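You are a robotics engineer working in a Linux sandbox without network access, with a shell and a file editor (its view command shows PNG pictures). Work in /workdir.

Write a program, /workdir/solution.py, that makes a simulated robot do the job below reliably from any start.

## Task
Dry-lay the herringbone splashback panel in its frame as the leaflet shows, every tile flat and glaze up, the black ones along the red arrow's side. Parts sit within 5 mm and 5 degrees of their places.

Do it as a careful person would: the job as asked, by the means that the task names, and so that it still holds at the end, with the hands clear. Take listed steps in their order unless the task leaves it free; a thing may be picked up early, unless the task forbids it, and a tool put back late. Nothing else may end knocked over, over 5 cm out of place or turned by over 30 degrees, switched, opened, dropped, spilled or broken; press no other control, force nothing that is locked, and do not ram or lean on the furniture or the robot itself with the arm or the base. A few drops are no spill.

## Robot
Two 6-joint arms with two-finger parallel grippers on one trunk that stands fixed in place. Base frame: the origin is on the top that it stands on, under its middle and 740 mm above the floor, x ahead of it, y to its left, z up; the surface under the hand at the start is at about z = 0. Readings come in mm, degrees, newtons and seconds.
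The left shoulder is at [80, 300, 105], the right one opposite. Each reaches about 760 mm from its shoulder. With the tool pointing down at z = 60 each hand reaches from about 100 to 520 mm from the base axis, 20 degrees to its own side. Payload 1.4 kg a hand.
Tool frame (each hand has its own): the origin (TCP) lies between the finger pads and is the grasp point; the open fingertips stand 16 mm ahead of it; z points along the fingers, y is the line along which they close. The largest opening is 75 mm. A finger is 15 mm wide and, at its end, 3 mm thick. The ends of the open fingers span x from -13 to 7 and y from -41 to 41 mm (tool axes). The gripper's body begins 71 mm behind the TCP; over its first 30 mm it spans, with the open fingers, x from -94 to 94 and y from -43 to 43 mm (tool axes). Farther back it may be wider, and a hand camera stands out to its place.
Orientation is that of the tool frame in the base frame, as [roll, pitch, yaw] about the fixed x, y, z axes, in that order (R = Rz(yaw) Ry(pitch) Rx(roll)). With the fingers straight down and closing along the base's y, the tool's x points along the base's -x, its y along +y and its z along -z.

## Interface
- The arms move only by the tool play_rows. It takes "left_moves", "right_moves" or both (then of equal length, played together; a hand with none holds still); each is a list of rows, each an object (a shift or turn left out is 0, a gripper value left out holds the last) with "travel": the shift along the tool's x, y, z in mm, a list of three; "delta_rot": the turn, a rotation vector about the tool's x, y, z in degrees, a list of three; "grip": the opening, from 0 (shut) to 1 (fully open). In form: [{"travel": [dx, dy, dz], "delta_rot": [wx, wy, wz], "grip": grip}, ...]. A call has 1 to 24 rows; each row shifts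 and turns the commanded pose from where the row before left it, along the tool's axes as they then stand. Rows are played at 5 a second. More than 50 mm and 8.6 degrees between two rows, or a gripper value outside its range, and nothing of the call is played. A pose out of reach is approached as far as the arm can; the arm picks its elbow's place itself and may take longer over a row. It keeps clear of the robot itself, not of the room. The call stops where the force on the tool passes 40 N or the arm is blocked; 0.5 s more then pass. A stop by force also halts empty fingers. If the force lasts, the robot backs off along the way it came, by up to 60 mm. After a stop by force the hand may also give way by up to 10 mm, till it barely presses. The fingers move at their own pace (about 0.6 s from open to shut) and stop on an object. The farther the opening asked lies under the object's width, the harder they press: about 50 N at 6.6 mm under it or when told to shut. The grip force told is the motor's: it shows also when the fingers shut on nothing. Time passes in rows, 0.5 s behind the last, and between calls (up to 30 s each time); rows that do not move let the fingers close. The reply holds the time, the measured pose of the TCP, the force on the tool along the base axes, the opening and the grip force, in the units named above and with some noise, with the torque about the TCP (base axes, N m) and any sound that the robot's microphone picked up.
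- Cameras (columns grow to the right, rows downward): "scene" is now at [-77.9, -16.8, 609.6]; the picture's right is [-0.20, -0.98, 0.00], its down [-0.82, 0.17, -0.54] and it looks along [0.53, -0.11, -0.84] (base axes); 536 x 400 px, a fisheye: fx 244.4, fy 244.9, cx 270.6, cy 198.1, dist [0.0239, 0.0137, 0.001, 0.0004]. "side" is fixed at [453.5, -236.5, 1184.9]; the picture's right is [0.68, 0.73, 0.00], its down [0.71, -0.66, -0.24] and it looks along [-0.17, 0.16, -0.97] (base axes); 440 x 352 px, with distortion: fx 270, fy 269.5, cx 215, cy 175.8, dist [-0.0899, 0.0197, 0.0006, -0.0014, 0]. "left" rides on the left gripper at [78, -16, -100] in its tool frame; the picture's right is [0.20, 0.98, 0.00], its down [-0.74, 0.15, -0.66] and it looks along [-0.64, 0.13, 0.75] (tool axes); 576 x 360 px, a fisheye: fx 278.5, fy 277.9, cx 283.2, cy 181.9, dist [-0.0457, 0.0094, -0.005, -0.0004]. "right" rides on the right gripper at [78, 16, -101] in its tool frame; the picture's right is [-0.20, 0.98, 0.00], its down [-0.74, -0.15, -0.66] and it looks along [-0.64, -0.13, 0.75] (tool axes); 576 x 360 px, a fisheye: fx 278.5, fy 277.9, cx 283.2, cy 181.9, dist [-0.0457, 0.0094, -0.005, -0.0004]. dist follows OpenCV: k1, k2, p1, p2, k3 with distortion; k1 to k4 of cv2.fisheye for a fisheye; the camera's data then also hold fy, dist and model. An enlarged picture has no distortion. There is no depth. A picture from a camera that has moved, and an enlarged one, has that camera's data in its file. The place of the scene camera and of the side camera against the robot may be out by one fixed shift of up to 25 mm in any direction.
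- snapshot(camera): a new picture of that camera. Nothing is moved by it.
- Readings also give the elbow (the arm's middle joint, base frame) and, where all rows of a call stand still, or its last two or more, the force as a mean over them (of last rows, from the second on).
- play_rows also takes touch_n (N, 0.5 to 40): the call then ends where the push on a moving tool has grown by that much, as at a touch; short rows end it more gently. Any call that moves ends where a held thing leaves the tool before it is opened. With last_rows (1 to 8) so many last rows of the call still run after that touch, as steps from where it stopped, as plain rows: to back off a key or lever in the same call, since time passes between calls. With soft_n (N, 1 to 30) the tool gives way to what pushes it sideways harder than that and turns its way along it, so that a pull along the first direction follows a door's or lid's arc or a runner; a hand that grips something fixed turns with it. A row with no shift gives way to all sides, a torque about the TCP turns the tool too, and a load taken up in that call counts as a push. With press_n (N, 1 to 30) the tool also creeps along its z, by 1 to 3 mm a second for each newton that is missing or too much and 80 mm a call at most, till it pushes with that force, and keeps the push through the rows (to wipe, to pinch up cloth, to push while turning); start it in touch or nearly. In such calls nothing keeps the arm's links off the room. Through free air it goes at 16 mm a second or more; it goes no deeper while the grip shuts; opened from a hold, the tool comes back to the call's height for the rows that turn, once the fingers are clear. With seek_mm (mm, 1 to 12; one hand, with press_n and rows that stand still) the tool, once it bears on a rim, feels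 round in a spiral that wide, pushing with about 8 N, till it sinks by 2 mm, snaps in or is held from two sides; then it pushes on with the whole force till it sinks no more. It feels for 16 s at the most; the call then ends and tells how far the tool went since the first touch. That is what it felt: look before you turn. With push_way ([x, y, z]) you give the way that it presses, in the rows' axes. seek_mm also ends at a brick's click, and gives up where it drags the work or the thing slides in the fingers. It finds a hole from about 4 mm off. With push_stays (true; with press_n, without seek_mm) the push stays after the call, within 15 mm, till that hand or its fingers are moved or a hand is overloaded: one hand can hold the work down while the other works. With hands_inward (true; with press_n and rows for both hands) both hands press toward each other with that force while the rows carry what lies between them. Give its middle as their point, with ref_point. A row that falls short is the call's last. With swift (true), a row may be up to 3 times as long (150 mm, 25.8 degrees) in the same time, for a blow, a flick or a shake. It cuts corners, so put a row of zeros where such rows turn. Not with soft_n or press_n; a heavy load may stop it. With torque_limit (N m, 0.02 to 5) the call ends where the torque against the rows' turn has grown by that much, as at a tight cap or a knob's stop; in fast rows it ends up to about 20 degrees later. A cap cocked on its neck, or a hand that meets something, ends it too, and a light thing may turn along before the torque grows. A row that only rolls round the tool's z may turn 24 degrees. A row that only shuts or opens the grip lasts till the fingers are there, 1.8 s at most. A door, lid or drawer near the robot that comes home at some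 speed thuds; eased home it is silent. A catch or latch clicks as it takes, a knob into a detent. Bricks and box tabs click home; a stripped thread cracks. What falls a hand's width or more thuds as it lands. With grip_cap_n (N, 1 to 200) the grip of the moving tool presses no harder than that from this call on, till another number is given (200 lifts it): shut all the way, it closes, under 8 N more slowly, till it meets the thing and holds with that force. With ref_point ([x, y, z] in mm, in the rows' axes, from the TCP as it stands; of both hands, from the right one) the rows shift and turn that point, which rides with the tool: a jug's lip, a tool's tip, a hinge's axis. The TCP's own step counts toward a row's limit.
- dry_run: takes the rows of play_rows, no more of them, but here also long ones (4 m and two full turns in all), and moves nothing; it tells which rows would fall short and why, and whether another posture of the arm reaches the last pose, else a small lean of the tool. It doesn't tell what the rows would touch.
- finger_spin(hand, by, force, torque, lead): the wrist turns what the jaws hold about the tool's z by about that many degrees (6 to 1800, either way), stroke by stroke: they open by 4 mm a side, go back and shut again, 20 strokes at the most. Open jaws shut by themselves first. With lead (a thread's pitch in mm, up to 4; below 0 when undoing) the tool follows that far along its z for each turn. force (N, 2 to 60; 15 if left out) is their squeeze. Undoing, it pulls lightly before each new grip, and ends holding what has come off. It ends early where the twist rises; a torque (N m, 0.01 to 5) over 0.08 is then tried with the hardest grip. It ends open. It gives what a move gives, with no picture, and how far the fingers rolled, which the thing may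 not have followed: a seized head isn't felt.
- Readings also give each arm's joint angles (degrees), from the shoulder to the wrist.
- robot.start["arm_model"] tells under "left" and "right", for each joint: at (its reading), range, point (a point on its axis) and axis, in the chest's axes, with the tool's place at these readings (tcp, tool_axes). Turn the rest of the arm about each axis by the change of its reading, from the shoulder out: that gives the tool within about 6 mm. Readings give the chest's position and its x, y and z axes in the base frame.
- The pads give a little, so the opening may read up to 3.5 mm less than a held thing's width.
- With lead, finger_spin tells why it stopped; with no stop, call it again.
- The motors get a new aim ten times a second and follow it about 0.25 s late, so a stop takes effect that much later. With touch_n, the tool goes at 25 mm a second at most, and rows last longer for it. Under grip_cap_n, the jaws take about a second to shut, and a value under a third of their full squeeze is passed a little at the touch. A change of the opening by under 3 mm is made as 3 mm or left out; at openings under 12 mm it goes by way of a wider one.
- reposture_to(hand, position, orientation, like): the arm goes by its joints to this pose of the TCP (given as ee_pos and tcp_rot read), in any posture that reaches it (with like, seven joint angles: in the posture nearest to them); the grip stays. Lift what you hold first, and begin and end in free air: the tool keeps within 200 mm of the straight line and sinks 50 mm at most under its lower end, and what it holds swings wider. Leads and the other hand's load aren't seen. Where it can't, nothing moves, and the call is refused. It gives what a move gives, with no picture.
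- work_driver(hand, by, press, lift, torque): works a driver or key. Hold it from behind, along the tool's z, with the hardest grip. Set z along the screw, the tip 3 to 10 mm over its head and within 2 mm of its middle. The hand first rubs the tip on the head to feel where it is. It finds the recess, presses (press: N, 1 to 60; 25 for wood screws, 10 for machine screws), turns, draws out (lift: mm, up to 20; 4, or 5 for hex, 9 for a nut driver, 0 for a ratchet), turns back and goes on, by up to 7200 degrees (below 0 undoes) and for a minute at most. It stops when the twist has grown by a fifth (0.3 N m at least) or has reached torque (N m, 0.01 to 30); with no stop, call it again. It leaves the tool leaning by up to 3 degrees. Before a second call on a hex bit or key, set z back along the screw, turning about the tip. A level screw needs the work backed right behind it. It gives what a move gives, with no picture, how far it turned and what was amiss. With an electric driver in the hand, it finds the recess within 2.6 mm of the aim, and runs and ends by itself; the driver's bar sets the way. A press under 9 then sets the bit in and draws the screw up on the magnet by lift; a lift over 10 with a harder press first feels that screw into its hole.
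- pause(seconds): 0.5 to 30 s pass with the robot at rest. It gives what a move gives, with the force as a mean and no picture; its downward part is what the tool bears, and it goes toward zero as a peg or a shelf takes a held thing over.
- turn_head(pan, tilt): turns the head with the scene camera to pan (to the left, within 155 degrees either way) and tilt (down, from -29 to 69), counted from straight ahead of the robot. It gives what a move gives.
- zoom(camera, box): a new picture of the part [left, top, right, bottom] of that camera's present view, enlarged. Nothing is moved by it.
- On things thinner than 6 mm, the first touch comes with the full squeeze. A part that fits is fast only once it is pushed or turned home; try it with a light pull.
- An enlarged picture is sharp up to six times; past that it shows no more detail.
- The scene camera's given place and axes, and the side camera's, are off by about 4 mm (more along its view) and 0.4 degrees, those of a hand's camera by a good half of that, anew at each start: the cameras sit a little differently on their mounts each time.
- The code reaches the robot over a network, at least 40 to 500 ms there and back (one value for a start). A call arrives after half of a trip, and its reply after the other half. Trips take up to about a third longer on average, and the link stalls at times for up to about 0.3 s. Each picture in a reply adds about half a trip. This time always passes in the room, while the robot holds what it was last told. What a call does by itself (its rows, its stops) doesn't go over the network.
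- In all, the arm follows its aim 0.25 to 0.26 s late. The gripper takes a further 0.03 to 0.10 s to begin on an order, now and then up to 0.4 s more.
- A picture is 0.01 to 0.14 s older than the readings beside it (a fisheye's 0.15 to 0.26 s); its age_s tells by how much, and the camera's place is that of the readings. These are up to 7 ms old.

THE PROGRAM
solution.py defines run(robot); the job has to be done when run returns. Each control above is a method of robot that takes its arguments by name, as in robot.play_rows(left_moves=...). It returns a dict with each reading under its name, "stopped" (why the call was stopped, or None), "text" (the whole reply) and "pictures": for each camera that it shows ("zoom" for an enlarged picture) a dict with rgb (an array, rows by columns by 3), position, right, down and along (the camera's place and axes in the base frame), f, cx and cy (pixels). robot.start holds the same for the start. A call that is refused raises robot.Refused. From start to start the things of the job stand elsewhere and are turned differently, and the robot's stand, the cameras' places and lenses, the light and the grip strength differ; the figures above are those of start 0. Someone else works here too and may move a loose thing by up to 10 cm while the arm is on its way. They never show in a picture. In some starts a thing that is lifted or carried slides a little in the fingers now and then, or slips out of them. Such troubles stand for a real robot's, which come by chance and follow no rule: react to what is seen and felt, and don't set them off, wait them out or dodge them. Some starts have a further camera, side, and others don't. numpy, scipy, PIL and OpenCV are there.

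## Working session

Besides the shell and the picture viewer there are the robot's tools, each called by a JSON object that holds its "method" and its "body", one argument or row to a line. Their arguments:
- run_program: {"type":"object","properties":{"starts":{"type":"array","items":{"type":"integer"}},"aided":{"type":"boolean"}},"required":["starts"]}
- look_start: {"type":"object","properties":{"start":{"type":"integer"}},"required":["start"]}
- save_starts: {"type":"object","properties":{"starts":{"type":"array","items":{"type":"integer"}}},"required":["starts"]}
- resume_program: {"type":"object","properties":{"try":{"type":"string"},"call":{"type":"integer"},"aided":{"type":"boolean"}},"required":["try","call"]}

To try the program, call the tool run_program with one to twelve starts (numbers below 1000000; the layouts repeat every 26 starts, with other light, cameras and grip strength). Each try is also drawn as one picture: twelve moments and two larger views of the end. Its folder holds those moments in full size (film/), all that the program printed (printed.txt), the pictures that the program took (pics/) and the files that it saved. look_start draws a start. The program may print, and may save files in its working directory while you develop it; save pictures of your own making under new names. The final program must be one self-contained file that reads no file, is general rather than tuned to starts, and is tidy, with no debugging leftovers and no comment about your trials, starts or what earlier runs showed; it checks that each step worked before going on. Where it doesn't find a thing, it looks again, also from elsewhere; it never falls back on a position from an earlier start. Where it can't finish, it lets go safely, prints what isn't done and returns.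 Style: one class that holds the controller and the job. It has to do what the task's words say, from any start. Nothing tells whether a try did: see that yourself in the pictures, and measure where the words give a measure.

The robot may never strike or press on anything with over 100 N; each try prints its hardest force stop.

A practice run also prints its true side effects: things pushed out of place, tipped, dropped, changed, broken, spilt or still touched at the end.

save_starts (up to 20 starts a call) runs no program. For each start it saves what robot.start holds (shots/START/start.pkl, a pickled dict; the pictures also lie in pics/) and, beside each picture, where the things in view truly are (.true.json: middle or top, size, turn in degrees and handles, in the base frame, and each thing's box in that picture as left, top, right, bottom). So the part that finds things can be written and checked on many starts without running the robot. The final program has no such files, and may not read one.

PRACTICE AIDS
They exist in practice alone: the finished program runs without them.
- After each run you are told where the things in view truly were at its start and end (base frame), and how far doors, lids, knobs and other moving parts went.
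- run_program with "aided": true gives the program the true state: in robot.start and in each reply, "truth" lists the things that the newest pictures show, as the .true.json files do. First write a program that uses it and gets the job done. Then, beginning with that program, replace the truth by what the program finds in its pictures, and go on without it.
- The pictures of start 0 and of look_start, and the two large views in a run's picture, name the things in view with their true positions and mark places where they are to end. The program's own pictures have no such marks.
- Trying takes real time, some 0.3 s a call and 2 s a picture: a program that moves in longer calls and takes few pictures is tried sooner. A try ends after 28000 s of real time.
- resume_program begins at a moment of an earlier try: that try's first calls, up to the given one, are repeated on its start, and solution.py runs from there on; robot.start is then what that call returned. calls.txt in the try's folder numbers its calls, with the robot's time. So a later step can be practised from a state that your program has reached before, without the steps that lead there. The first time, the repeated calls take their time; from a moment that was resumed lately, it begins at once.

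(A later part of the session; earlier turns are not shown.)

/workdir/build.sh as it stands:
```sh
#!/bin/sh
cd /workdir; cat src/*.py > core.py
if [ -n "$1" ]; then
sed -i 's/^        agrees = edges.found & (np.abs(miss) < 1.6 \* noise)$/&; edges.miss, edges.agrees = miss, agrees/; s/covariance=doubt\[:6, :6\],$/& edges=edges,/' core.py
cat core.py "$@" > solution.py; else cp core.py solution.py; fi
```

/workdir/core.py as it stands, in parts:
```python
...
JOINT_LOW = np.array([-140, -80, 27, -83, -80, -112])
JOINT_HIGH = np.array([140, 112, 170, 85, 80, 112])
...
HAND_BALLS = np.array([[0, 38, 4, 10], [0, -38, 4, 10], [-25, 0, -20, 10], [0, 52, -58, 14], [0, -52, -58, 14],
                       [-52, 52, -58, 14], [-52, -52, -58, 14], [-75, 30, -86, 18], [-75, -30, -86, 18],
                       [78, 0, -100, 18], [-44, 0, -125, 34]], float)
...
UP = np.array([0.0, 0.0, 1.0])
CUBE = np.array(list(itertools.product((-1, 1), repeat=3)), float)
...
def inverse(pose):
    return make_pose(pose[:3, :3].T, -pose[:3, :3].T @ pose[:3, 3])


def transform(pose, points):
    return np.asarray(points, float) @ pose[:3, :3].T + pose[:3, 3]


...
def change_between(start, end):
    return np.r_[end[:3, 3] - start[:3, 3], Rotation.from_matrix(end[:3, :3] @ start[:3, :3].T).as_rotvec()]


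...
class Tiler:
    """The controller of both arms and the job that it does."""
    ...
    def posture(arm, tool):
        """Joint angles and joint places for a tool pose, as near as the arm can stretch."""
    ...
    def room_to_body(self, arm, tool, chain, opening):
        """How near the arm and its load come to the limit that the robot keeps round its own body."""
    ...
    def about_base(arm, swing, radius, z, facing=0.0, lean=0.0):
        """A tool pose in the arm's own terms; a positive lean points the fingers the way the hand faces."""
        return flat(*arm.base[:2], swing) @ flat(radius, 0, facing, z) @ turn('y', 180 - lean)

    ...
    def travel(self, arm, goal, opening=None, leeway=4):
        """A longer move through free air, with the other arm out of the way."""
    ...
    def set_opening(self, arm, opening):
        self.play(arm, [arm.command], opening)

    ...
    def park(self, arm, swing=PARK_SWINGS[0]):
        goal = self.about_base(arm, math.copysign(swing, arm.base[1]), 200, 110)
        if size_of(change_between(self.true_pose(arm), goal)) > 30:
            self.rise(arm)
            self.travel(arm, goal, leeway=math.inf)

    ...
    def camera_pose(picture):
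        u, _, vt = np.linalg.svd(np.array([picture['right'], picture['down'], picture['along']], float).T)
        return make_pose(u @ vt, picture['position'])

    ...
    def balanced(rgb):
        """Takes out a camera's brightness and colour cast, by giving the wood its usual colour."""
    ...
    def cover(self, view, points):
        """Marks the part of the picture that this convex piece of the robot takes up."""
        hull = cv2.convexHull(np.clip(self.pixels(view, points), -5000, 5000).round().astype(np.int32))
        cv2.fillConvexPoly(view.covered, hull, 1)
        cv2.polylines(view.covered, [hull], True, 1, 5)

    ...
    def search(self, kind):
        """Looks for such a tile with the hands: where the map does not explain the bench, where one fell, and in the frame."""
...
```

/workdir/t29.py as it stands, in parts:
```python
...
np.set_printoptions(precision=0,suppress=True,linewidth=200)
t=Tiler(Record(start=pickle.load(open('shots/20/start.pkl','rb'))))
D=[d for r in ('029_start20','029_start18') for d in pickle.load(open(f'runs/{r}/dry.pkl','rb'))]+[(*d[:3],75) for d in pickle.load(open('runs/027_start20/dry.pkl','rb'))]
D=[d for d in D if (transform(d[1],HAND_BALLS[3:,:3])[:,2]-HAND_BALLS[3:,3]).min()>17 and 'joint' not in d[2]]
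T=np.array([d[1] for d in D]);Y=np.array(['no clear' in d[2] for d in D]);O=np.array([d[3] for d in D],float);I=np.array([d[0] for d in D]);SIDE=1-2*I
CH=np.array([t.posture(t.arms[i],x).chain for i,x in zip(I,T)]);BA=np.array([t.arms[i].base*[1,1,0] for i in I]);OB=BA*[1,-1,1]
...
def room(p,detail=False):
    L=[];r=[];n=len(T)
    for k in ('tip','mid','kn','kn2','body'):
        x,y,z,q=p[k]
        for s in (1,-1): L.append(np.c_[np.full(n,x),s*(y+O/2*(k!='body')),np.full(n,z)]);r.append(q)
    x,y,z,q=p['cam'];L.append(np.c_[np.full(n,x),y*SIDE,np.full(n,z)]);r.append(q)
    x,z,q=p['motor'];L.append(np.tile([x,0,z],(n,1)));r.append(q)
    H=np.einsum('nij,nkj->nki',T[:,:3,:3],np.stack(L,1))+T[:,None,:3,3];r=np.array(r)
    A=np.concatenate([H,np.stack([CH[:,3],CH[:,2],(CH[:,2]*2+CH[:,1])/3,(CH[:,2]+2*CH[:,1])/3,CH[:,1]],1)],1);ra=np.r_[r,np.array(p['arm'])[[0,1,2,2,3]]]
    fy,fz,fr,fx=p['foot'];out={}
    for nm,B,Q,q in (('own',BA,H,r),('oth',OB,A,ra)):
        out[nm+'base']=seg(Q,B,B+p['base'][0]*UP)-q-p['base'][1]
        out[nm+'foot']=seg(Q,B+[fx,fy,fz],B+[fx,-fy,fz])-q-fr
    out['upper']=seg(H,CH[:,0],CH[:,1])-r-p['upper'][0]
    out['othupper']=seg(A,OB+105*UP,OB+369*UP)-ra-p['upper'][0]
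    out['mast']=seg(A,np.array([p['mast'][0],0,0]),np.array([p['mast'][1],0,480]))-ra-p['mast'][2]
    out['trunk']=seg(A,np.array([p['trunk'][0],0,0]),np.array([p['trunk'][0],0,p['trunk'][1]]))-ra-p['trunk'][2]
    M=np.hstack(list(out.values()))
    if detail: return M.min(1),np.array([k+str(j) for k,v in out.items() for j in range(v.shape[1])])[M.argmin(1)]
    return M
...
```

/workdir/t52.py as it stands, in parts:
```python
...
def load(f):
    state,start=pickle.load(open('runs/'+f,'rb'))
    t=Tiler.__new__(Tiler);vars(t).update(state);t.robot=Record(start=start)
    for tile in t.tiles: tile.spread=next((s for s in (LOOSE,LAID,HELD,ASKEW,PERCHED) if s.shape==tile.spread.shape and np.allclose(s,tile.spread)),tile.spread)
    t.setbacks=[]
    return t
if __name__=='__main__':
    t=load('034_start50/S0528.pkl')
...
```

```bash
cd /workdir && cat > x7.py <<'E'


import pickle, random
def run(robot):
    global INWARD_SWING
    INWARD_SWING = 999
    t = Tiler(robot)
    random.seed(int(robot.start['pictures']['scene']['rgb'].sum()))
    for arm in t.arms: t.park(arm)
    out = []
    for opening in (75, 51):
        for arm in t.arms: t.set_opening(arm, opening)
        k = 0
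        while k < 450:
            arm = t.arms[k % 2]; sign = -np.sign(arm.base[1])
            tool = t.about_base(arm, sign * random.uniform(75, 140), random.uniform(130, 360), random.choice((22, 30, 66, 66, 110, 110, 150)),
                                random.choice((0, random.uniform(-112, 112), random.uniform(-112, 112))), random.choice((0, 0, 0, 10, -10, -20, 20, 30, -30, 38)))
            a = np.degrees(t.posture(arm, tool).angles)
            if (a < JOINT_LOW + 2).any() or (a > JOINT_HIGH - 2).any(): continue
            room = t.room_to_body(arm, tool, t.posture(arm, tool).chain, opening)
            if not -12 < room < 22: continue
            if (transform(tool, HAND_BALLS[3:, :3])[:, 2] - HAND_BALLS[3:, 3]).min() < 17: continue
            k += 1
            row = change_between(np.eye(4), inverse(arm.command) @ tool)
            try: r = robot.dry_run(**{arm.name + '_moves': [{'travel': row[:3].tolist(), 'delta_rot': np.degrees(row[3:]).tolist()}]})
            except Exception as e: r = {'text': 'EXC ' + str(e)}
            out.append((arm.index, tool, r['text'], opening))
    pickle.dump(out, open('dry.pkl', 'wb'))
    print([a.base for a in t.arms], list(r))
E
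./build.sh x7.py
```

```text
(no output)
```

{"method": "run_program", "body": {
  "starts": [24,53,20],
  "aided": true
}}

```text
start 24: the program ran to its end; ended at 370 s after 906 calls; force stops 0; side effects: none; picture: runs/039_start24/film.png
truly, at the start (base frame, mm): black pencil tile middle [442.0, 102.0, 8.0], turned 71.0 degrees; black pencil tile middle [87.0, -150.0, 8.0], turned 20.0 degrees; black pencil tile middle [657.0, 628.0, 8.0], turned -75.0 degrees; square blue tile middle [330.0, -161.0, 6.0], turned -152.0 degrees; white tile middle [190.0, 28.0, 6.0], turned 19.0 degrees; white tile middle [255.0, -77.0, 6.0], turned 16.0 degrees; square blue tile middle [355.0, 4.0, 6.0], turned 56.0 degrees; green tile middle [606.0, 416.0, 6.0], turned -55.0 degrees; green tile middle [556.0, 195.0, 6.0], turned -142.0 degrees; green tile middle [465.0, 726.0, 6.0], turned -44.0 degrees; green tile middle [524.0, 524.0, 6.0], turned -31.0 degrees; white tile middle [-125.0, 38.0, 6.0], turned 147.0 degrees; white tile middle [200.0, -217.0, 6.0], turned 127.0 degrees; white tile middle [44.0, 121.0, 6.0], turned -35.0 degrees; square blue tile middle [746.0, 375.0, 6.0], turned -107.0 degrees; square blue tile middle [618.0, 280.0, 6.0], turned -129.0 degrees
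truly, at the end (base frame, mm): black pencil tile middle [442.0, 102.0, 8.0], turned 71.0 degrees; black pencil tile middle [87.0, -150.0, 8.0], turned 20.0 degrees; black pencil tile middle [657.0, 628.0, 8.0], turned -75.0 degrees; square blue tile middle [330.0, -161.0, 6.0], turned -152.0 degrees; white tile middle [190.0, 28.0, 6.0], turned 19.0 degrees; white tile middle [255.0, -77.0, 6.0], turned 16.0 degrees; square blue tile middle [355.0, 4.0, 6.0], turned 56.0 degrees; green tile middle [606.0, 416.0, 6.0], turned -55.0 degrees; green tile middle [556.0, 195.0, 6.0], turned -142.0 degrees; green tile middle [465.0, 726.0, 6.0], turned -44.0 degrees; green tile middle [524.0, 524.0, 6.0], turned -31.0 degrees; white tile middle [-125.0, 38.0, 6.0], turned 147.0 degrees; white tile middle [200.0, -217.0, 6.0], turned 127.0 degrees; white tile middle [44.0, 121.0, 6.0], turned -35.0 degrees; square blue tile middle [746.0, 375.0, 6.0], turned -107.0 degrees; square blue tile middle [618.0, 280.0, 6.0], turned -129.0 degrees
[array([ 60.1, 299.9, 105. ]), array([  60.1, -300.1,  105. ])] ['stopped', 'text', 'right hand would fall short', 'truth', 'pictures']

start 53: the program ran to its end; ended at 135 s after 906 calls; force stops 0; side effects: none; picture: runs/039_start53/film.png
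truly, at the start (base frame, mm): black pencil tile middle [453.0, 307.0, 8.0], turned -89.0 degrees; black pencil tile middle [75.0, -143.0, 8.0], turned -162.0 degrees; black pencil tile middle [407.0, 651.0, 8.0], turned 20.0 degrees; square blue tile middle [557.0, 21.0, 6.0], turned -106.0 degrees; white tile middle [520.0, -130.0, 6.0], turned -39.0 degrees; white tile middle [338.0, 83.0, 6.0], turned -6.0 degrees; square blue tile middle [73.0, 124.0, 6.0], turned -165.0 degrees; green tile middle [351.0, 798.0, 6.0], turned 143.0 degrees; green tile middle [344.0, 532.0, 6.0], turned -99.0 degrees; green tile middle [34.0, 668.0, 6.0], turned -39.0 degrees; green tile middle [222.0, 622.0, 6.0], turned 16.0 degrees; white tile middle [373.0, -201.0, 6.0], turned 94.0 degrees; white tile middle [301.0, -57.0, 6.0], turned 160.0 degrees; white tile middle [156.0, -20.0, 6.0], turned -125.0 degrees; square blue tile middle [521.0, 595.0, 6.0], turned -25.0 degrees; square blue tile middle [447.0, 426.0, 6.0], turned -174.0 degrees
truly, at the end (base frame, mm): black pencil tile middle [453.0, 307.0, 8.0], turned -89.0 degrees; black pencil tile middle [75.0, -143.0, 8.0], turned -162.0 degrees; black pencil tile middle [407.0, 651.0, 8.0], turned 20.0 degrees; square blue tile middle [557.0, 21.0, 6.0], turned -106.0 degrees; white tile middle [520.0, -130.0, 6.0], turned -39.0 degrees; white tile middle [338.0, 83.0, 6.0], turned -6.0 degrees; square blue tile middle [73.0, 124.0, 6.0], turned -165.0 degrees; green tile middle [351.0, 798.0, 6.0], turned 143.0 degrees; green tile middle [344.0, 532.0, 6.0], turned -99.0 degrees; green tile middle [34.0, 668.0, 6.0], turned -39.0 degrees; green tile middle [222.0, 622.0, 6.0], turned 16.0 degrees; white tile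 middle [373.0, -201.0, 6.0], turned 94.0 degrees; white tile middle [301.0, -57.0, 6.0], turned 160.0 degrees; white tile middle [156.0, -20.0, 6.0], turned -125.0 degrees; square blue tile middle [521.0, 595.0, 6.0], turned -25.0 degrees; square blue tile middle [447.0, 426.0, 6.0], turned -174.0 degrees
[array([ 59.9, 300.1, 105. ]), array([  59.9, -299.9,  105. ])] ['stopped', 'text', 'right hand would fall short', 'truth', 'pictures']

start 20: the program ran to its end; ended at 138 s after 906 calls; force stops 0; side effects: none; picture: runs/039_start20/film.png
truly, at the start (base frame, mm): black pencil tile middle [518.0, 135.0, 8.0], turned -98.0 degrees; black pencil tile middle [414.0, -272.0, 8.0], turned 102.0 degrees; black pencil tile middle [433.0, 559.0, 8.0], turned -20.0 degrees; square blue tile middle [463.0, -104.0, 6.0], turned -167.0 degrees; white tile middle [509.0, 9.0, 6.0], turned 101.0 degrees; white tile middle [346.0, -145.0, 6.0], turned 91.0 degrees; square blue tile middle [594.0, -212.0, 6.0], turned -142.0 degrees; green tile middle [575.0, 600.0, 6.0], turned -24.0 degrees; green tile middle [388.0, 446.0, 6.0], turned 11.0 degrees; green tile middle [298.0, 603.0, 6.0], turned -135.0 degrees; green tile middle [225.0, 486.0, 6.0], turned 170.0 degrees; white tile middle [314.0, -287.0, 6.0], turned 1.0 degrees; white tile middle [249.0, -196.0, 6.0], turned -3.0 degrees; white tile middle [134.0, -74.0, 6.0], turned 11.0 degrees; square blue tile middle [541.0, 458.0, 6.0], turned 93.0 degrees; square blue tile middle [380.0, 356.0, 6.0], turned 91.0 degrees
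truly, at the end (base frame, mm): black pencil tile middle [518.0, 135.0, 8.0], turned -98.0 degrees; black pencil tile middle [414.0, -272.0, 8.0], turned 102.0 degrees; black pencil tile middle [433.0, 559.0, 8.0], turned -20.0 degrees; square blue tile middle [463.0, -104.0, 6.0], turned -167.0 degrees; white tile middle [509.0, 9.0, 6.0], turned 101.0 degrees; white tile middle [346.0, -145.0, 6.0], turned 91.0 degrees; square blue tile middle [594.0, -212.0, 6.0], turned -142.0 degrees; green tile middle [575.0, 600.0, 6.0], turned -24.0 degrees; green tile middle [388.0, 446.0, 6.0], turned 11.0 degrees; green tile middle [298.0, 603.0, 6.0], turned -135.0 degrees; green tile middle [225.0, 486.0, 6.0], turned 170.0 degrees; white tile middle [314.0, -287.0, 6.0], turned 1.0 degrees; white tile middle [249.0, -196.0, 6.0], turned -3.0 degrees; white tile middle [134.0, -74.0, 6.0], turned 11.0 degrees; square blue tile middle [541.0, 458.0, 6.0], turned 93.0 degrees; square blue tile middle [380.0, 356.0, 6.0], turned 91.0 degrees
[array([ 60.1, 300. , 104.9]), array([  60.1, -300. ,  104.9])] ['stopped', 'text', 'right hand would fall short', 'truth', 'pictures']
```

```bash
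cd /workdir && cat > t53.py <<'E'
import pickle,numpy as np,sys,collections,re
from core import *
from scipy.optimize import least_squares
np.set_printoptions(precision=0,suppress=True,linewidth=200)
t=Tiler(Record(start=pickle.load(open('shots/20/start.pkl','rb'))))
D=[d for r in ('039_start24','039_start53','039_start20') for d in pickle.load(open(f'runs/{r}/dry.pkl','rb'))]
if __name__=='__main__':
    print(collections.Counter(re.sub(r'[-\d.]+','#',d[2])[:260] for d in D).most_common(8))
    room=np.array([t.room_to_body(t.arms[d[0]],d[1],t.posture(t.arms[d[0]],d[1]).chain,d[3]) for d in D])
    Y=np.array(['no clear' in d[2] for d in D]); I=np.array([d[0] for d in D])
    for lo in range(-12,22,3):
        m=(room>=lo)&(room<lo+3); print(lo,m.sum(),Y[m&(I==0)].mean().round(2),Y[m&(I==1)].mean().round(2))
E
python t53.py
```

```text
[("right hand would fall short: row # (row #: the arm would meet the robot's body; short by # mm and # degrees; another posture of the arm reaches the last pose)", 1061), ("left hand would fall short: row # (row #: the arm would meet the robot's body; short by # mm and # degrees; another posture of the arm reaches the last pose)", 1059), ("right hand would fall short: row # (row #: the arm would meet the robot's body; short by # mm and # degrees; no clear posture reaches the last pose from here; it does with the tool turned by [#, #, #] degrees about the base axes)", 254), ("left hand would fall short: row # (row #: the arm would meet the robot's body; short by # mm and # degrees; no clear posture reaches the last pose from here; it does with the tool turned by [#, #, #] degrees about the base axes)", 251), ("left hand would fall short: row # (row #: the arm would meet the robot's body; short by # mm and # degrees; no clear posture reaches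 the last pose from here)", 25), ('right hand would fall short: row # (row #: joint # at its end (# is at the shoulder); short by # mm and # degrees; another posture of the arm reaches the last pose)', 18), ("right hand would fall short: row # (row #: the arm would meet the robot's body; short by # mm and # degrees; no clear posture reaches the last pose from here)", 17), ('left hand would fall short: row # (row #: joint # at its end (# is at the shoulder); short by # mm and # degrees; another posture of the arm reaches the last pose)', 14)]
-12 146 0.89 0.88
-9 133 0.88 0.8
-6 116 0.76 0.79
-3 147 0.55 0.47
0 385 0.26 0.28
3 369 0.12 0.05
6 365 0.01 0.04
9 305 0.0 0.0
12 290 0.0 0.0
15 235 0.0 0.0
18 171 0.0 0.0
21 38 0.0 0.0
```

```bash
cd /workdir && cat > x7.py <<'E'


import pickle, random
def run(robot):
    global INWARD_SWING
    INWARD_SWING = 999
    t = Tiler(robot)
    random.seed(int(robot.start['pictures']['scene']['rgb'].sum()))
    for arm in t.arms: t.travel(arm, t.about_base(arm, -np.sign(arm.base[1]) * 40, 140, 110), leeway=99)
    out = []
    for opening in (75, 51):
        for arm in t.arms: t.set_opening(arm, opening)
        for k in range(260):
            arm = t.arms[k % 2]; sign = -np.sign(arm.base[1])
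            swing, z, lean = random.uniform(72, 138), random.choice((22, 30, 66, 66, 110, 110, 150)), random.choice((0, 0, 0, 10, -10, -20, 20, 30, 30, 38))
            facing = random.choice((0, random.uniform(-105, 105), random.uniform(-105, 105), random.uniform(-105, 105)))
            poses = [t.about_base(arm, sign * s, 140, 110) for s in np.linspace(40, swing, 6)[1:]]
            r0 = max(150, 150 + 1.6 * lean) + 10 * (z < 50) + random.uniform(0, 9)
            poses += [t.about_base(arm, sign * swing, 140 + (r0 - 140) * u, 110 + (z - 110) * u, facing * u, lean * u) for u in (1 / 3, 2 / 3, 1)]
            step = 7 if 92 < swing < 118 else 13
            poses += [t.about_base(arm, sign * swing, r0 + step * i, z, facing, lean) for i in range(1, 17)]
            rows, cur = [], arm.command
            for pose in poses:
                row = change_between(np.eye(4), inverse(cur) @ pose); cur = pose
                rows.append({'travel': row[:3].tolist(), 'delta_rot': np.degrees(row[3:]).tolist()})
            try: r = robot.dry_run(**{arm.name + '_moves': rows})
            except Exception as e: r = {'text': 'EXC ' + str(e)}
            out.append((arm.index, poses, r['text'], opening))
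    pickle.dump(out, open('dry.pkl', 'wb'))
E
./build.sh x7.py
```

```text
(no output)
```

{"method": "run_program", "body": {
  "starts": [53,20],
  "aided": true
}}

```text
start 53: the program ran to its end; ended at 83 s after 526 calls; force stops 0; side effects: none; picture: runs/040_start53/film.png
truly, at the start (base frame, mm): black pencil tile middle [453.0, 307.0, 8.0], turned -89.0 degrees; black pencil tile middle [75.0, -143.0, 8.0], turned -162.0 degrees; black pencil tile middle [407.0, 651.0, 8.0], turned 20.0 degrees; square blue tile middle [557.0, 21.0, 6.0], turned -106.0 degrees; white tile middle [520.0, -130.0, 6.0], turned -39.0 degrees; white tile middle [338.0, 83.0, 6.0], turned -6.0 degrees; square blue tile middle [73.0, 124.0, 6.0], turned -165.0 degrees; green tile middle [351.0, 798.0, 6.0], turned 143.0 degrees; green tile middle [344.0, 532.0, 6.0], turned -99.0 degrees; green tile middle [34.0, 668.0, 6.0], turned -39.0 degrees; green tile middle [222.0, 622.0, 6.0], turned 16.0 degrees; white tile middle [373.0, -201.0, 6.0], turned 94.0 degrees; white tile middle [301.0, -57.0, 6.0], turned 160.0 degrees; white tile middle [156.0, -20.0, 6.0], turned -125.0 degrees; square blue tile middle [521.0, 595.0, 6.0], turned -25.0 degrees; square blue tile middle [447.0, 426.0, 6.0], turned -174.0 degrees
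truly, at the end (base frame, mm): black pencil tile middle [453.0, 307.0, 8.0], turned -89.0 degrees; black pencil tile middle [75.0, -143.0, 8.0], turned -162.0 degrees; black pencil tile middle [407.0, 651.0, 8.0], turned 20.0 degrees; square blue tile middle [557.0, 21.0, 6.0], turned -106.0 degrees; white tile middle [520.0, -130.0, 6.0], turned -39.0 degrees; white tile middle [338.0, 83.0, 6.0], turned -6.0 degrees; square blue tile middle [73.0, 124.0, 6.0], turned -165.0 degrees; green tile middle [351.0, 798.0, 6.0], turned 143.0 degrees; green tile middle [344.0, 532.0, 6.0], turned -99.0 degrees; green tile middle [34.0, 668.0, 6.0], turned -39.0 degrees; green tile middle [222.0, 622.0, 6.0], turned 16.0 degrees; white tile middle [373.0, -201.0, 6.0], turned 94.0 degrees; white tile middle [301.0, -57.0, 6.0], turned 160.0 degrees; white tile middle [156.0, -20.0, 6.0], turned -125.0 degrees; square blue tile middle [521.0, 595.0, 6.0], turned -25.0 degrees; square blue tile middle [447.0, 426.0, 6.0], turned -174.0 degrees

start 20: the program ran to its end; ended at 86 s after 526 calls; force stops 0; side effects: none; picture: runs/040_start20/film.png
truly, at the start (base frame, mm): black pencil tile middle [518.0, 135.0, 8.0], turned -98.0 degrees; black pencil tile middle [414.0, -272.0, 8.0], turned 102.0 degrees; black pencil tile middle [433.0, 559.0, 8.0], turned -20.0 degrees; square blue tile middle [463.0, -104.0, 6.0], turned -167.0 degrees; white tile middle [509.0, 9.0, 6.0], turned 101.0 degrees; white tile middle [346.0, -145.0, 6.0], turned 91.0 degrees; square blue tile middle [594.0, -212.0, 6.0], turned -142.0 degrees; green tile middle [575.0, 600.0, 6.0], turned -24.0 degrees; green tile middle [388.0, 446.0, 6.0], turned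 11.0 degrees; green tile middle [298.0, 603.0, 6.0], turned -135.0 degrees; green tile middle [225.0, 486.0, 6.0], turned 170.0 degrees; white tile middle [314.0, -287.0, 6.0], turned 1.0 degrees; white tile middle [249.0, -196.0, 6.0], turned -3.0 degrees; white tile middle [134.0, -74.0, 6.0], turned 11.0 degrees; square blue tile middle [541.0, 458.0, 6.0], turned 93.0 degrees; square blue tile middle [380.0, 356.0, 6.0], turned 91.0 degrees
truly, at the end (base frame, mm): black pencil tile middle [518.0, 135.0, 8.0], turned -98.0 degrees; black pencil tile middle [414.0, -272.0, 8.0], turned 102.0 degrees; black pencil tile middle [433.0, 559.0, 8.0], turned -20.0 degrees; square blue tile middle [463.0, -104.0, 6.0], turned -167.0 degrees; white tile middle [509.0, 9.0, 6.0], turned 101.0 degrees; white tile middle [346.0, -145.0, 6.0], turned 91.0 degrees; square blue tile middle [594.0, -212.0, 6.0], turned -142.0 degrees; green tile middle [575.0, 600.0, 6.0], turned -24.0 degrees; green tile middle [388.0, 446.0, 6.0], turned 11.0 degrees; green tile middle [298.0, 603.0, 6.0], turned -135.0 degrees; green tile middle [225.0, 486.0, 6.0], turned 170.0 degrees; white tile middle [314.0, -287.0, 6.0], turned 1.0 degrees; white tile middle [249.0, -196.0, 6.0], turned -3.0 degrees; white tile middle [134.0, -74.0, 6.0], turned 11.0 degrees; square blue tile middle [541.0, 458.0, 6.0], turned 93.0 degrees; square blue tile middle [380.0, 356.0, 6.0], turned 91.0 degrees
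```

```bash
cd /workdir && cat > t54.py <<'E'
import pickle,numpy as np,sys,collections,re
from core import *
from scipy.optimize import least_squares
np.set_printoptions(precision=0,suppress=True,linewidth=200)
t=Tiler(Record(start=pickle.load(open('shots/20/start.pkl','rb'))))
R=[d for r in ('040_start53','040_start20') for d in pickle.load(open(f'runs/{r}/dry.pkl','rb'))]
D=[];first=[]
for i,poses,text,o in R:
    m=re.search(r'short: row (\d+)[^(]*\(row \d+: ([^;]*);',text)
    n=int(m[1])-1 if m else 24
    first.append((n,m[2][:12] if m else text[:20]))
    for k in range(max(4,n-3),min(n+2,24)):
        if k<n or 'body' in m[2]: D.append((i,poses[k],k>=n,o))
D=[d for d in D if (transform(d[1],HAND_BALLS[3:,:3])[:,2]-HAND_BALLS[3:,3]).min()>17]
T=np.array([d[1] for d in D]);Y=np.array([d[2] for d in D]);O=np.array([d[3] for d in D],float);I=np.array([d[0] for d in D])
if __name__=='__main__':
    print(sorted(collections.Counter(first).items()))
    room=np.array([t.room_to_body(t.arms[d[0]],d[1],t.posture(t.arms[d[0]],d[1]).chain,d[3]) for d in D])
    for lo in range(-24,22,3):
        m=(room>=lo)&(room<lo+3); print(lo,m.sum(),Y[m&(I==0)].mean().round(2),Y[m&(I==1)].mean().round(2))
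E
python t54.py 2>&1 | grep -v Warn
```

```text
[((5, 'the arm woul'), 3), ((6, 'the arm woul'), 79), ((7, 'joint 4 at i'), 19), ((7, 'joint 4, 6 a'), 2), ((7, 'joint 6 at i'), 6), ((7, 'the arm woul'), 108), ((8, 'joint 6 at i'), 1), ((8, 'the arm woul'), 36), ((9, 'the arm woul'), 52), ((10, 'the arm woul'), 59), ((11, 'the arm woul'), 62), ((12, 'the arm woul'), 57), ((13, 'joint 4 at i'), 3), ((13, 'the arm woul'), 49), ((14, 'joint 4 at i'), 1), ((14, 'the arm woul'), 43), ((15, 'the arm woul'), 38), ((16, 'joint 4 at i'), 2), ((16, 'the arm woul'), 28), ((17, 'the arm woul'), 24), ((18, 'the arm woul'), 27), ((19, 'joint 4 at i'), 2), ((19, 'the arm woul'), 26), ((20, 'joint 4 at i'), 4), ((20, 'the arm woul'), 40), ((21, 'joint 4 at i'), 3), ((21, 'the arm woul'), 33), ((22, 'joint 4 at i'), 7), ((22, 'the arm woul'), 30), ((23, 'joint 4 at i'), 5), ((23, 'the arm woul'), 20), ((24, 'every row is in reac'), 171)]
-24 53 0.79 0.92
-21 78 0.78 0.83
-18 99 0.87 0.91
-15 155 0.82 0.89
-12 193 0.74 0.77
-9 245 0.67 0.67
-6 272 0.6 0.51
-3 329 0.51 0.53
0 736 0.31 0.34
3 627 0.24 0.2
6 483 0.08 0.06
9 343 0.03 0.04
12 397 0.01 0.01
15 130 0.0 0.02
18 91 0.0 0.0
21 52 0.0 0.0
```

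```bash
cd /workdir && cat > t55.py <<'E'
from t54 import *
SIDE=1-2*I
CH=np.array([t.posture(t.arms[i],x).chain for i,x in zip(I,T)]);BA=np.array([t.arms[i].base*[1,1,0] for i in I]);OB=BA*[1,-1,1]
def seg(P,a,b):
    a=np.broadcast_to(a,(len(P),3))[:,None];b=np.broadcast_to(b,(len(P),3))[:,None]
    u=np.clip(((P-a)*(b-a)).sum(-1)/((b-a)**2).sum(-1),0,1);return np.linalg.norm(P-a-u[...,None]*(b-a),axis=-1)
mode=sys.argv[1] if len(sys.argv)>1 else ''
P0=dict(m1=[38,-147,29],m2=[-5,75,49])
if 'h' in mode: P0.update(f0=[-3,0,11,5],f1=[-36,6,-27,10],f2=[3,15,-45,7],f3=[-68,3,-82,27],h0=[86,18,-114,8],h1=[-46,0,-154,63],base=[100,67],upper=[53])
if 'x' in mode: P0.update(h2=[-80,0,-100,30],h3=[-44,0,-200,45])
if 'w' in mode: P0.update(fore=[42,42])
names=[(k,i) for k in P0 for i in range(len(P0[k]))];x0=np.array([P0[k][i] for k,i in names],float)
def un(x):
    p=dict(f0=[-3,0,11,5],f1=[-36,6,-27,10],f2=[3,15,-45,7],f3=[-68,3,-82,27],h0=[86,18,-114,8],h1=[-46,0,-154,63],base=[100,67],upper=[53],fore=[42,42]);q={}
    [q.setdefault(k,[]).append(v) for (k,i),v in zip(names,x)];p.update(q);return p
def room(p,detail=False):
    L=[];r=[];n=len(T)
    for k in p:
        if k[0] in 'fh' and k[1].isdigit():
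            x,y,z,q=p[k]
            if k[0]=='f':
                for s in (1,-1): L.append(np.c_[np.full(n,x),s*(y+O/2),np.full(n,z)]);r.append(q)
            else: L.append(np.c_[np.full(n,x),-y*SIDE,np.full(n,z)]);r.append(q)
    H=np.einsum('nij,nkj->nki',T[:,:3,:3],np.stack(L,1))+T[:,None,:3,3];r=np.array(r)
    A=np.concatenate([H,np.stack([CH[:,2],(CH[:,2]*2+CH[:,1])/3,(CH[:,2]+2*CH[:,1])/3,CH[:,1]],1)],1);ra=np.r_[r,p['fore'][0],[p['fore'][1]]*3]
    out={}
    out['base']=seg(H,BA,BA+p['base'][0]*UP)-r-p['base'][1]
    out['foot']=seg(H,BA+[0,69,35],BA+[0,-69,35])-r-50
    out['upper']=seg(H,CH[:,0],CH[:,1])-r-p['upper'][0]
    out['mast']=seg(A,np.array([p['m1'][0],0,0]),np.array([p['m1'][1],0,480]))-ra-p['m1'][2]
    out['trunk']=seg(A,np.array([p['m2'][0],0,0]),np.array([p['m2'][0],0,p['m2'][1]]))-ra-p['m2'][2]
    M=np.hstack(list(out.values()))
    if detail: return M.min(1),np.array([k+str(j) for k,v in out.items() for j in range(v.shape[1])])[M.argmin(1)]
    return M
def res(x,s):
    M=room(un(x));m=M.min(1);m=m-s*np.log(np.exp(-(M-m[:,None])/s).sum(1))
    return np.r_[np.sqrt(np.logaddexp(0,np.where(Y,m,-m)/3)+1e-9),(x-x0)/25]
x=x0
def rep(x):
    m,w=room(un(x),True);print({k:np.round(v).tolist() for k,v in un(x).items() if k in P0},len(Y),(Y&(m>0)).sum(),(~Y&(m<0)).sum(),'>6',(Y&(m>6)).sum(),(~Y&(m<-6)).sum(),'>12',(Y&(m>12)).sum(),(~Y&(m<-12)).sum())
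    print(collections.Counter(map(str,w[Y&(m>6)])).most_common(6),collections.Counter(map(str,w[~Y&(m<-6)])).most_common(6))
if not mode: rep(x)
for s in (4,1.5): x=least_squares(res,x,args=(s,),loss='soft_l1',max_nfev=40).x
rep(x)
E
for m in "" w hw hwx; do python t55.py $m & done; wait
```

```text
{'m1': [38.0, -147.0, 29.0], 'm2': [-5.0, 75.0, 49.0]} 4483 430 472 >6 232 192 >12 80 65
[('mast9', 99), ('upper8', 34), ('mast7', 16), ('mast6', 14), ('mast11', 11), ('trunk6', 7)] [('mast9', 96), ('mast10', 15), ('trunk1', 14), ('mast6', 10), ('trunk0', 8), ('mast7', 8)]
{'m1': [17.0, -109.0, 29.0], 'm2': [-6.0, 74.0, 46.0]} 4483 495 330 >6 266 129 >12 108 32
[('mast9', 118), ('upper8', 36), ('mast11', 29), ('mast6', 14), ('mast7', 9), ('trunk6', 9)] [('mast9', 83), ('mast6', 9), ('mast7', 7), ('mast5', 6), ('mast8', 5), ('trunk6', 3)]
{'fore': [51.0, 72.0], 'm1': [6.0, -89.0, 28.0], 'm2': [-5.0, 73.0, 46.0]} 4483 478 308 >6 232 94 >12 72 19
[('mast9', 115), ('upper8', 38), ('mast6', 12), ('trunk6', 10), ('mast7', 8), ('trunk7', 7)] [('mast9', 44), ('mast6', 9), ('mast7', 8), ('mast10', 7), ('mast5', 5), ('mast8', 4)]
{'f0': [-3.0, 0.0, -13.0, 22.0], 'f1': [-48.0, 11.0, -15.0, 4.0], 'f2': [16.0, 45.0, -87.0, -2.0], 'f3': [-63.0, 3.0, -82.0, 41.0], 'h0': [87.0, 18.0, -117.0, 15.0], 'h1': [-95.0, 1.0, -165.0, 42.0], 'base': [74.0, 88.0], 'upper': [39.0], 'fore': [47.0, 71.0], 'm1': [26.0, -124.0, 18.0], 'm2': [-6.0, 76.0, 37.0]} 4483 313 263 >6 102 82 >12 46 28
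[('mast9', 16), ('mast6', 16), ('mast5', 15), ('trunk1', 13), ('mast7', 12), ('trunk6', 5)] [('mast9', 35), ('mast6', 11), ('trunk7', 8), ('trunk6', 7), ('mast7', 6), ('base8', 4)]
{'f0': [-3.0, 1.0, -11.0, 20.0], 'f1': [-43.0, 10.0, -10.0, 4.0], 'f2': [17.0, 47.0, -82.0, -2.0], 'f3': [-64.0, 3.0, -78.0, 39.0], 'h0': [88.0, 18.0, -116.0, 16.0], 'h1': [-58.0, 34.0, -168.0, 57.0], 'base': [73.0, 87.0], 'upper': [37.0], 'fore': [46.0, 70.0], 'm1': [32.0, -132.0, 17.0], 'm2': [-7.0, 68.0, 39.0], 'h2': [-110.0, -14.0, -145.0, 28.0], 'h3': [-32.0, -1.0, -168.0, 48.0]} 4483 299 279 >6 94 84 >12 44 27
[('mast5', 16), ('mast6', 13), ('mast9', 12), ('mast7', 9), ('trunk1', 8), ('mast10', 6)] [('mast10', 25), ('mast9', 24), ('mast6', 7), ('trunk6', 5), ('mast5', 4), ('base8', 4)]
```

```bash
cd /workdir && ls runs/038_start24/pics | head -40 | tr '\n' ' '; cat > t56.py <<'E'
import pickle,json,glob,sys
from core import *
from scipy.optimize import minimize
st,start,out=pickle.load(open('runs/038_start24/pans.pkl','rb'))
t=Tiler(Record(start=start))
print(st['scene_correction'].round(3))
for f in sorted(glob.glob('runs/038_start24/pics/*zoom*.json'))[1:2]:
    p=json.load(open(f)); rgb=t.balanced(cv2.imread(f[:-5]+'.png')[:,:,::-1].astype('f4'))
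    out.append(Record(rgb=rgb,f=p['f'],centre=np.array([p['cx'],p['cy']]),pose=st['scene_correction']@t.camera_pose(p),covered=np.zeros(rgb.shape[:2],'u1')))
M=[]
for v in out:
    m=np.uint8((v.rgb[...,2]>v.rgb[...,0]*1.05)&(v.rgb.max(-1)<130)); m=cv2.morphologyEx(m,cv2.MORPH_CLOSE,np.ones((9,9)));m=cv2.morphologyEx(m,cv2.MORPH_OPEN,np.ones((15,15)))
    n,l,s,_=cv2.connectedComponentsWithStats(m);M.append(l==1+s[1:,4].argmax())
def masks(x):
    for v in out:
        v.covered=np.zeros_like(v.covered); t.cover(v,np.vstack([[x[0],0,0]+x[1]*CUBE,[x[2],0,480]+x[3]*CUBE]))
    return [v.covered>0 for v in out]
def cost(x): return sum(5*(m&~c).sum()+(c&~m).sum() for m,c in zip(M,masks(x)))
r=minimize(cost,[5,28,-150,16],method='Nelder-Mead',options=dict(initial_simplex=np.array([5,28,-150,16])+np.vstack([np.zeros(4),8*np.eye(4)])));print(r.x,r.fun)
masks(r.x if len(sys.argv)<2 else eval(sys.argv[1]));ims=[]
for v in out:
    im=np.clip(v.rgb[:,:,::-1],0,255).astype('u1').copy(); im[v.covered>0]=im[v.covered>0]//2+np.array([0,0,100],'u1')
    ims.append(cv2.resize(im,(320,320)))
cv2.imwrite('pics/z.png',np.hstack(ims))
E
python t56.py
```

```text
000_left.json 000_left.png 000_right.json 000_right.png 000_scene.json 000_scene.png 000_side.json 000_side.png 002_scene.json 002_scene.png 006_zoom.json 006_zoom.png 007_zoom.json 007_zoom.png 008_zoom.json 008_zoom.png 009_zoom.json 009_zoom.png 010_zoom.json 010_zoom.png 011_zoom.json 011_zoom.png 012_zoom.json 012_zoom.png 016_scene.json 016_scene.png 017_zoom.json 017_zoom.png 019_scene.json 019_scene.png 020_zoom.json 020_zoom.png 022_scene.json 022_scene.png 023_zoom.json 023_zoom.png 025_scene.json 025_scene.png 026_zoom.json 026_zoom.png [[ 1.000e+00 -0.000e+00  1.000e-03 -3.570e-01]
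 [-0.000e+00  1.000e+00  1.000e-03 -8.040e-01]
 [-1.000e-03 -1.000e-03  1.000e+00  5.093e+00]
 [ 0.000e+00  0.000e+00  0.000e+00  1.000e+00]]
[  21.63044327    8.56145399 -139.76055954   13.33102207] 121966.0
```

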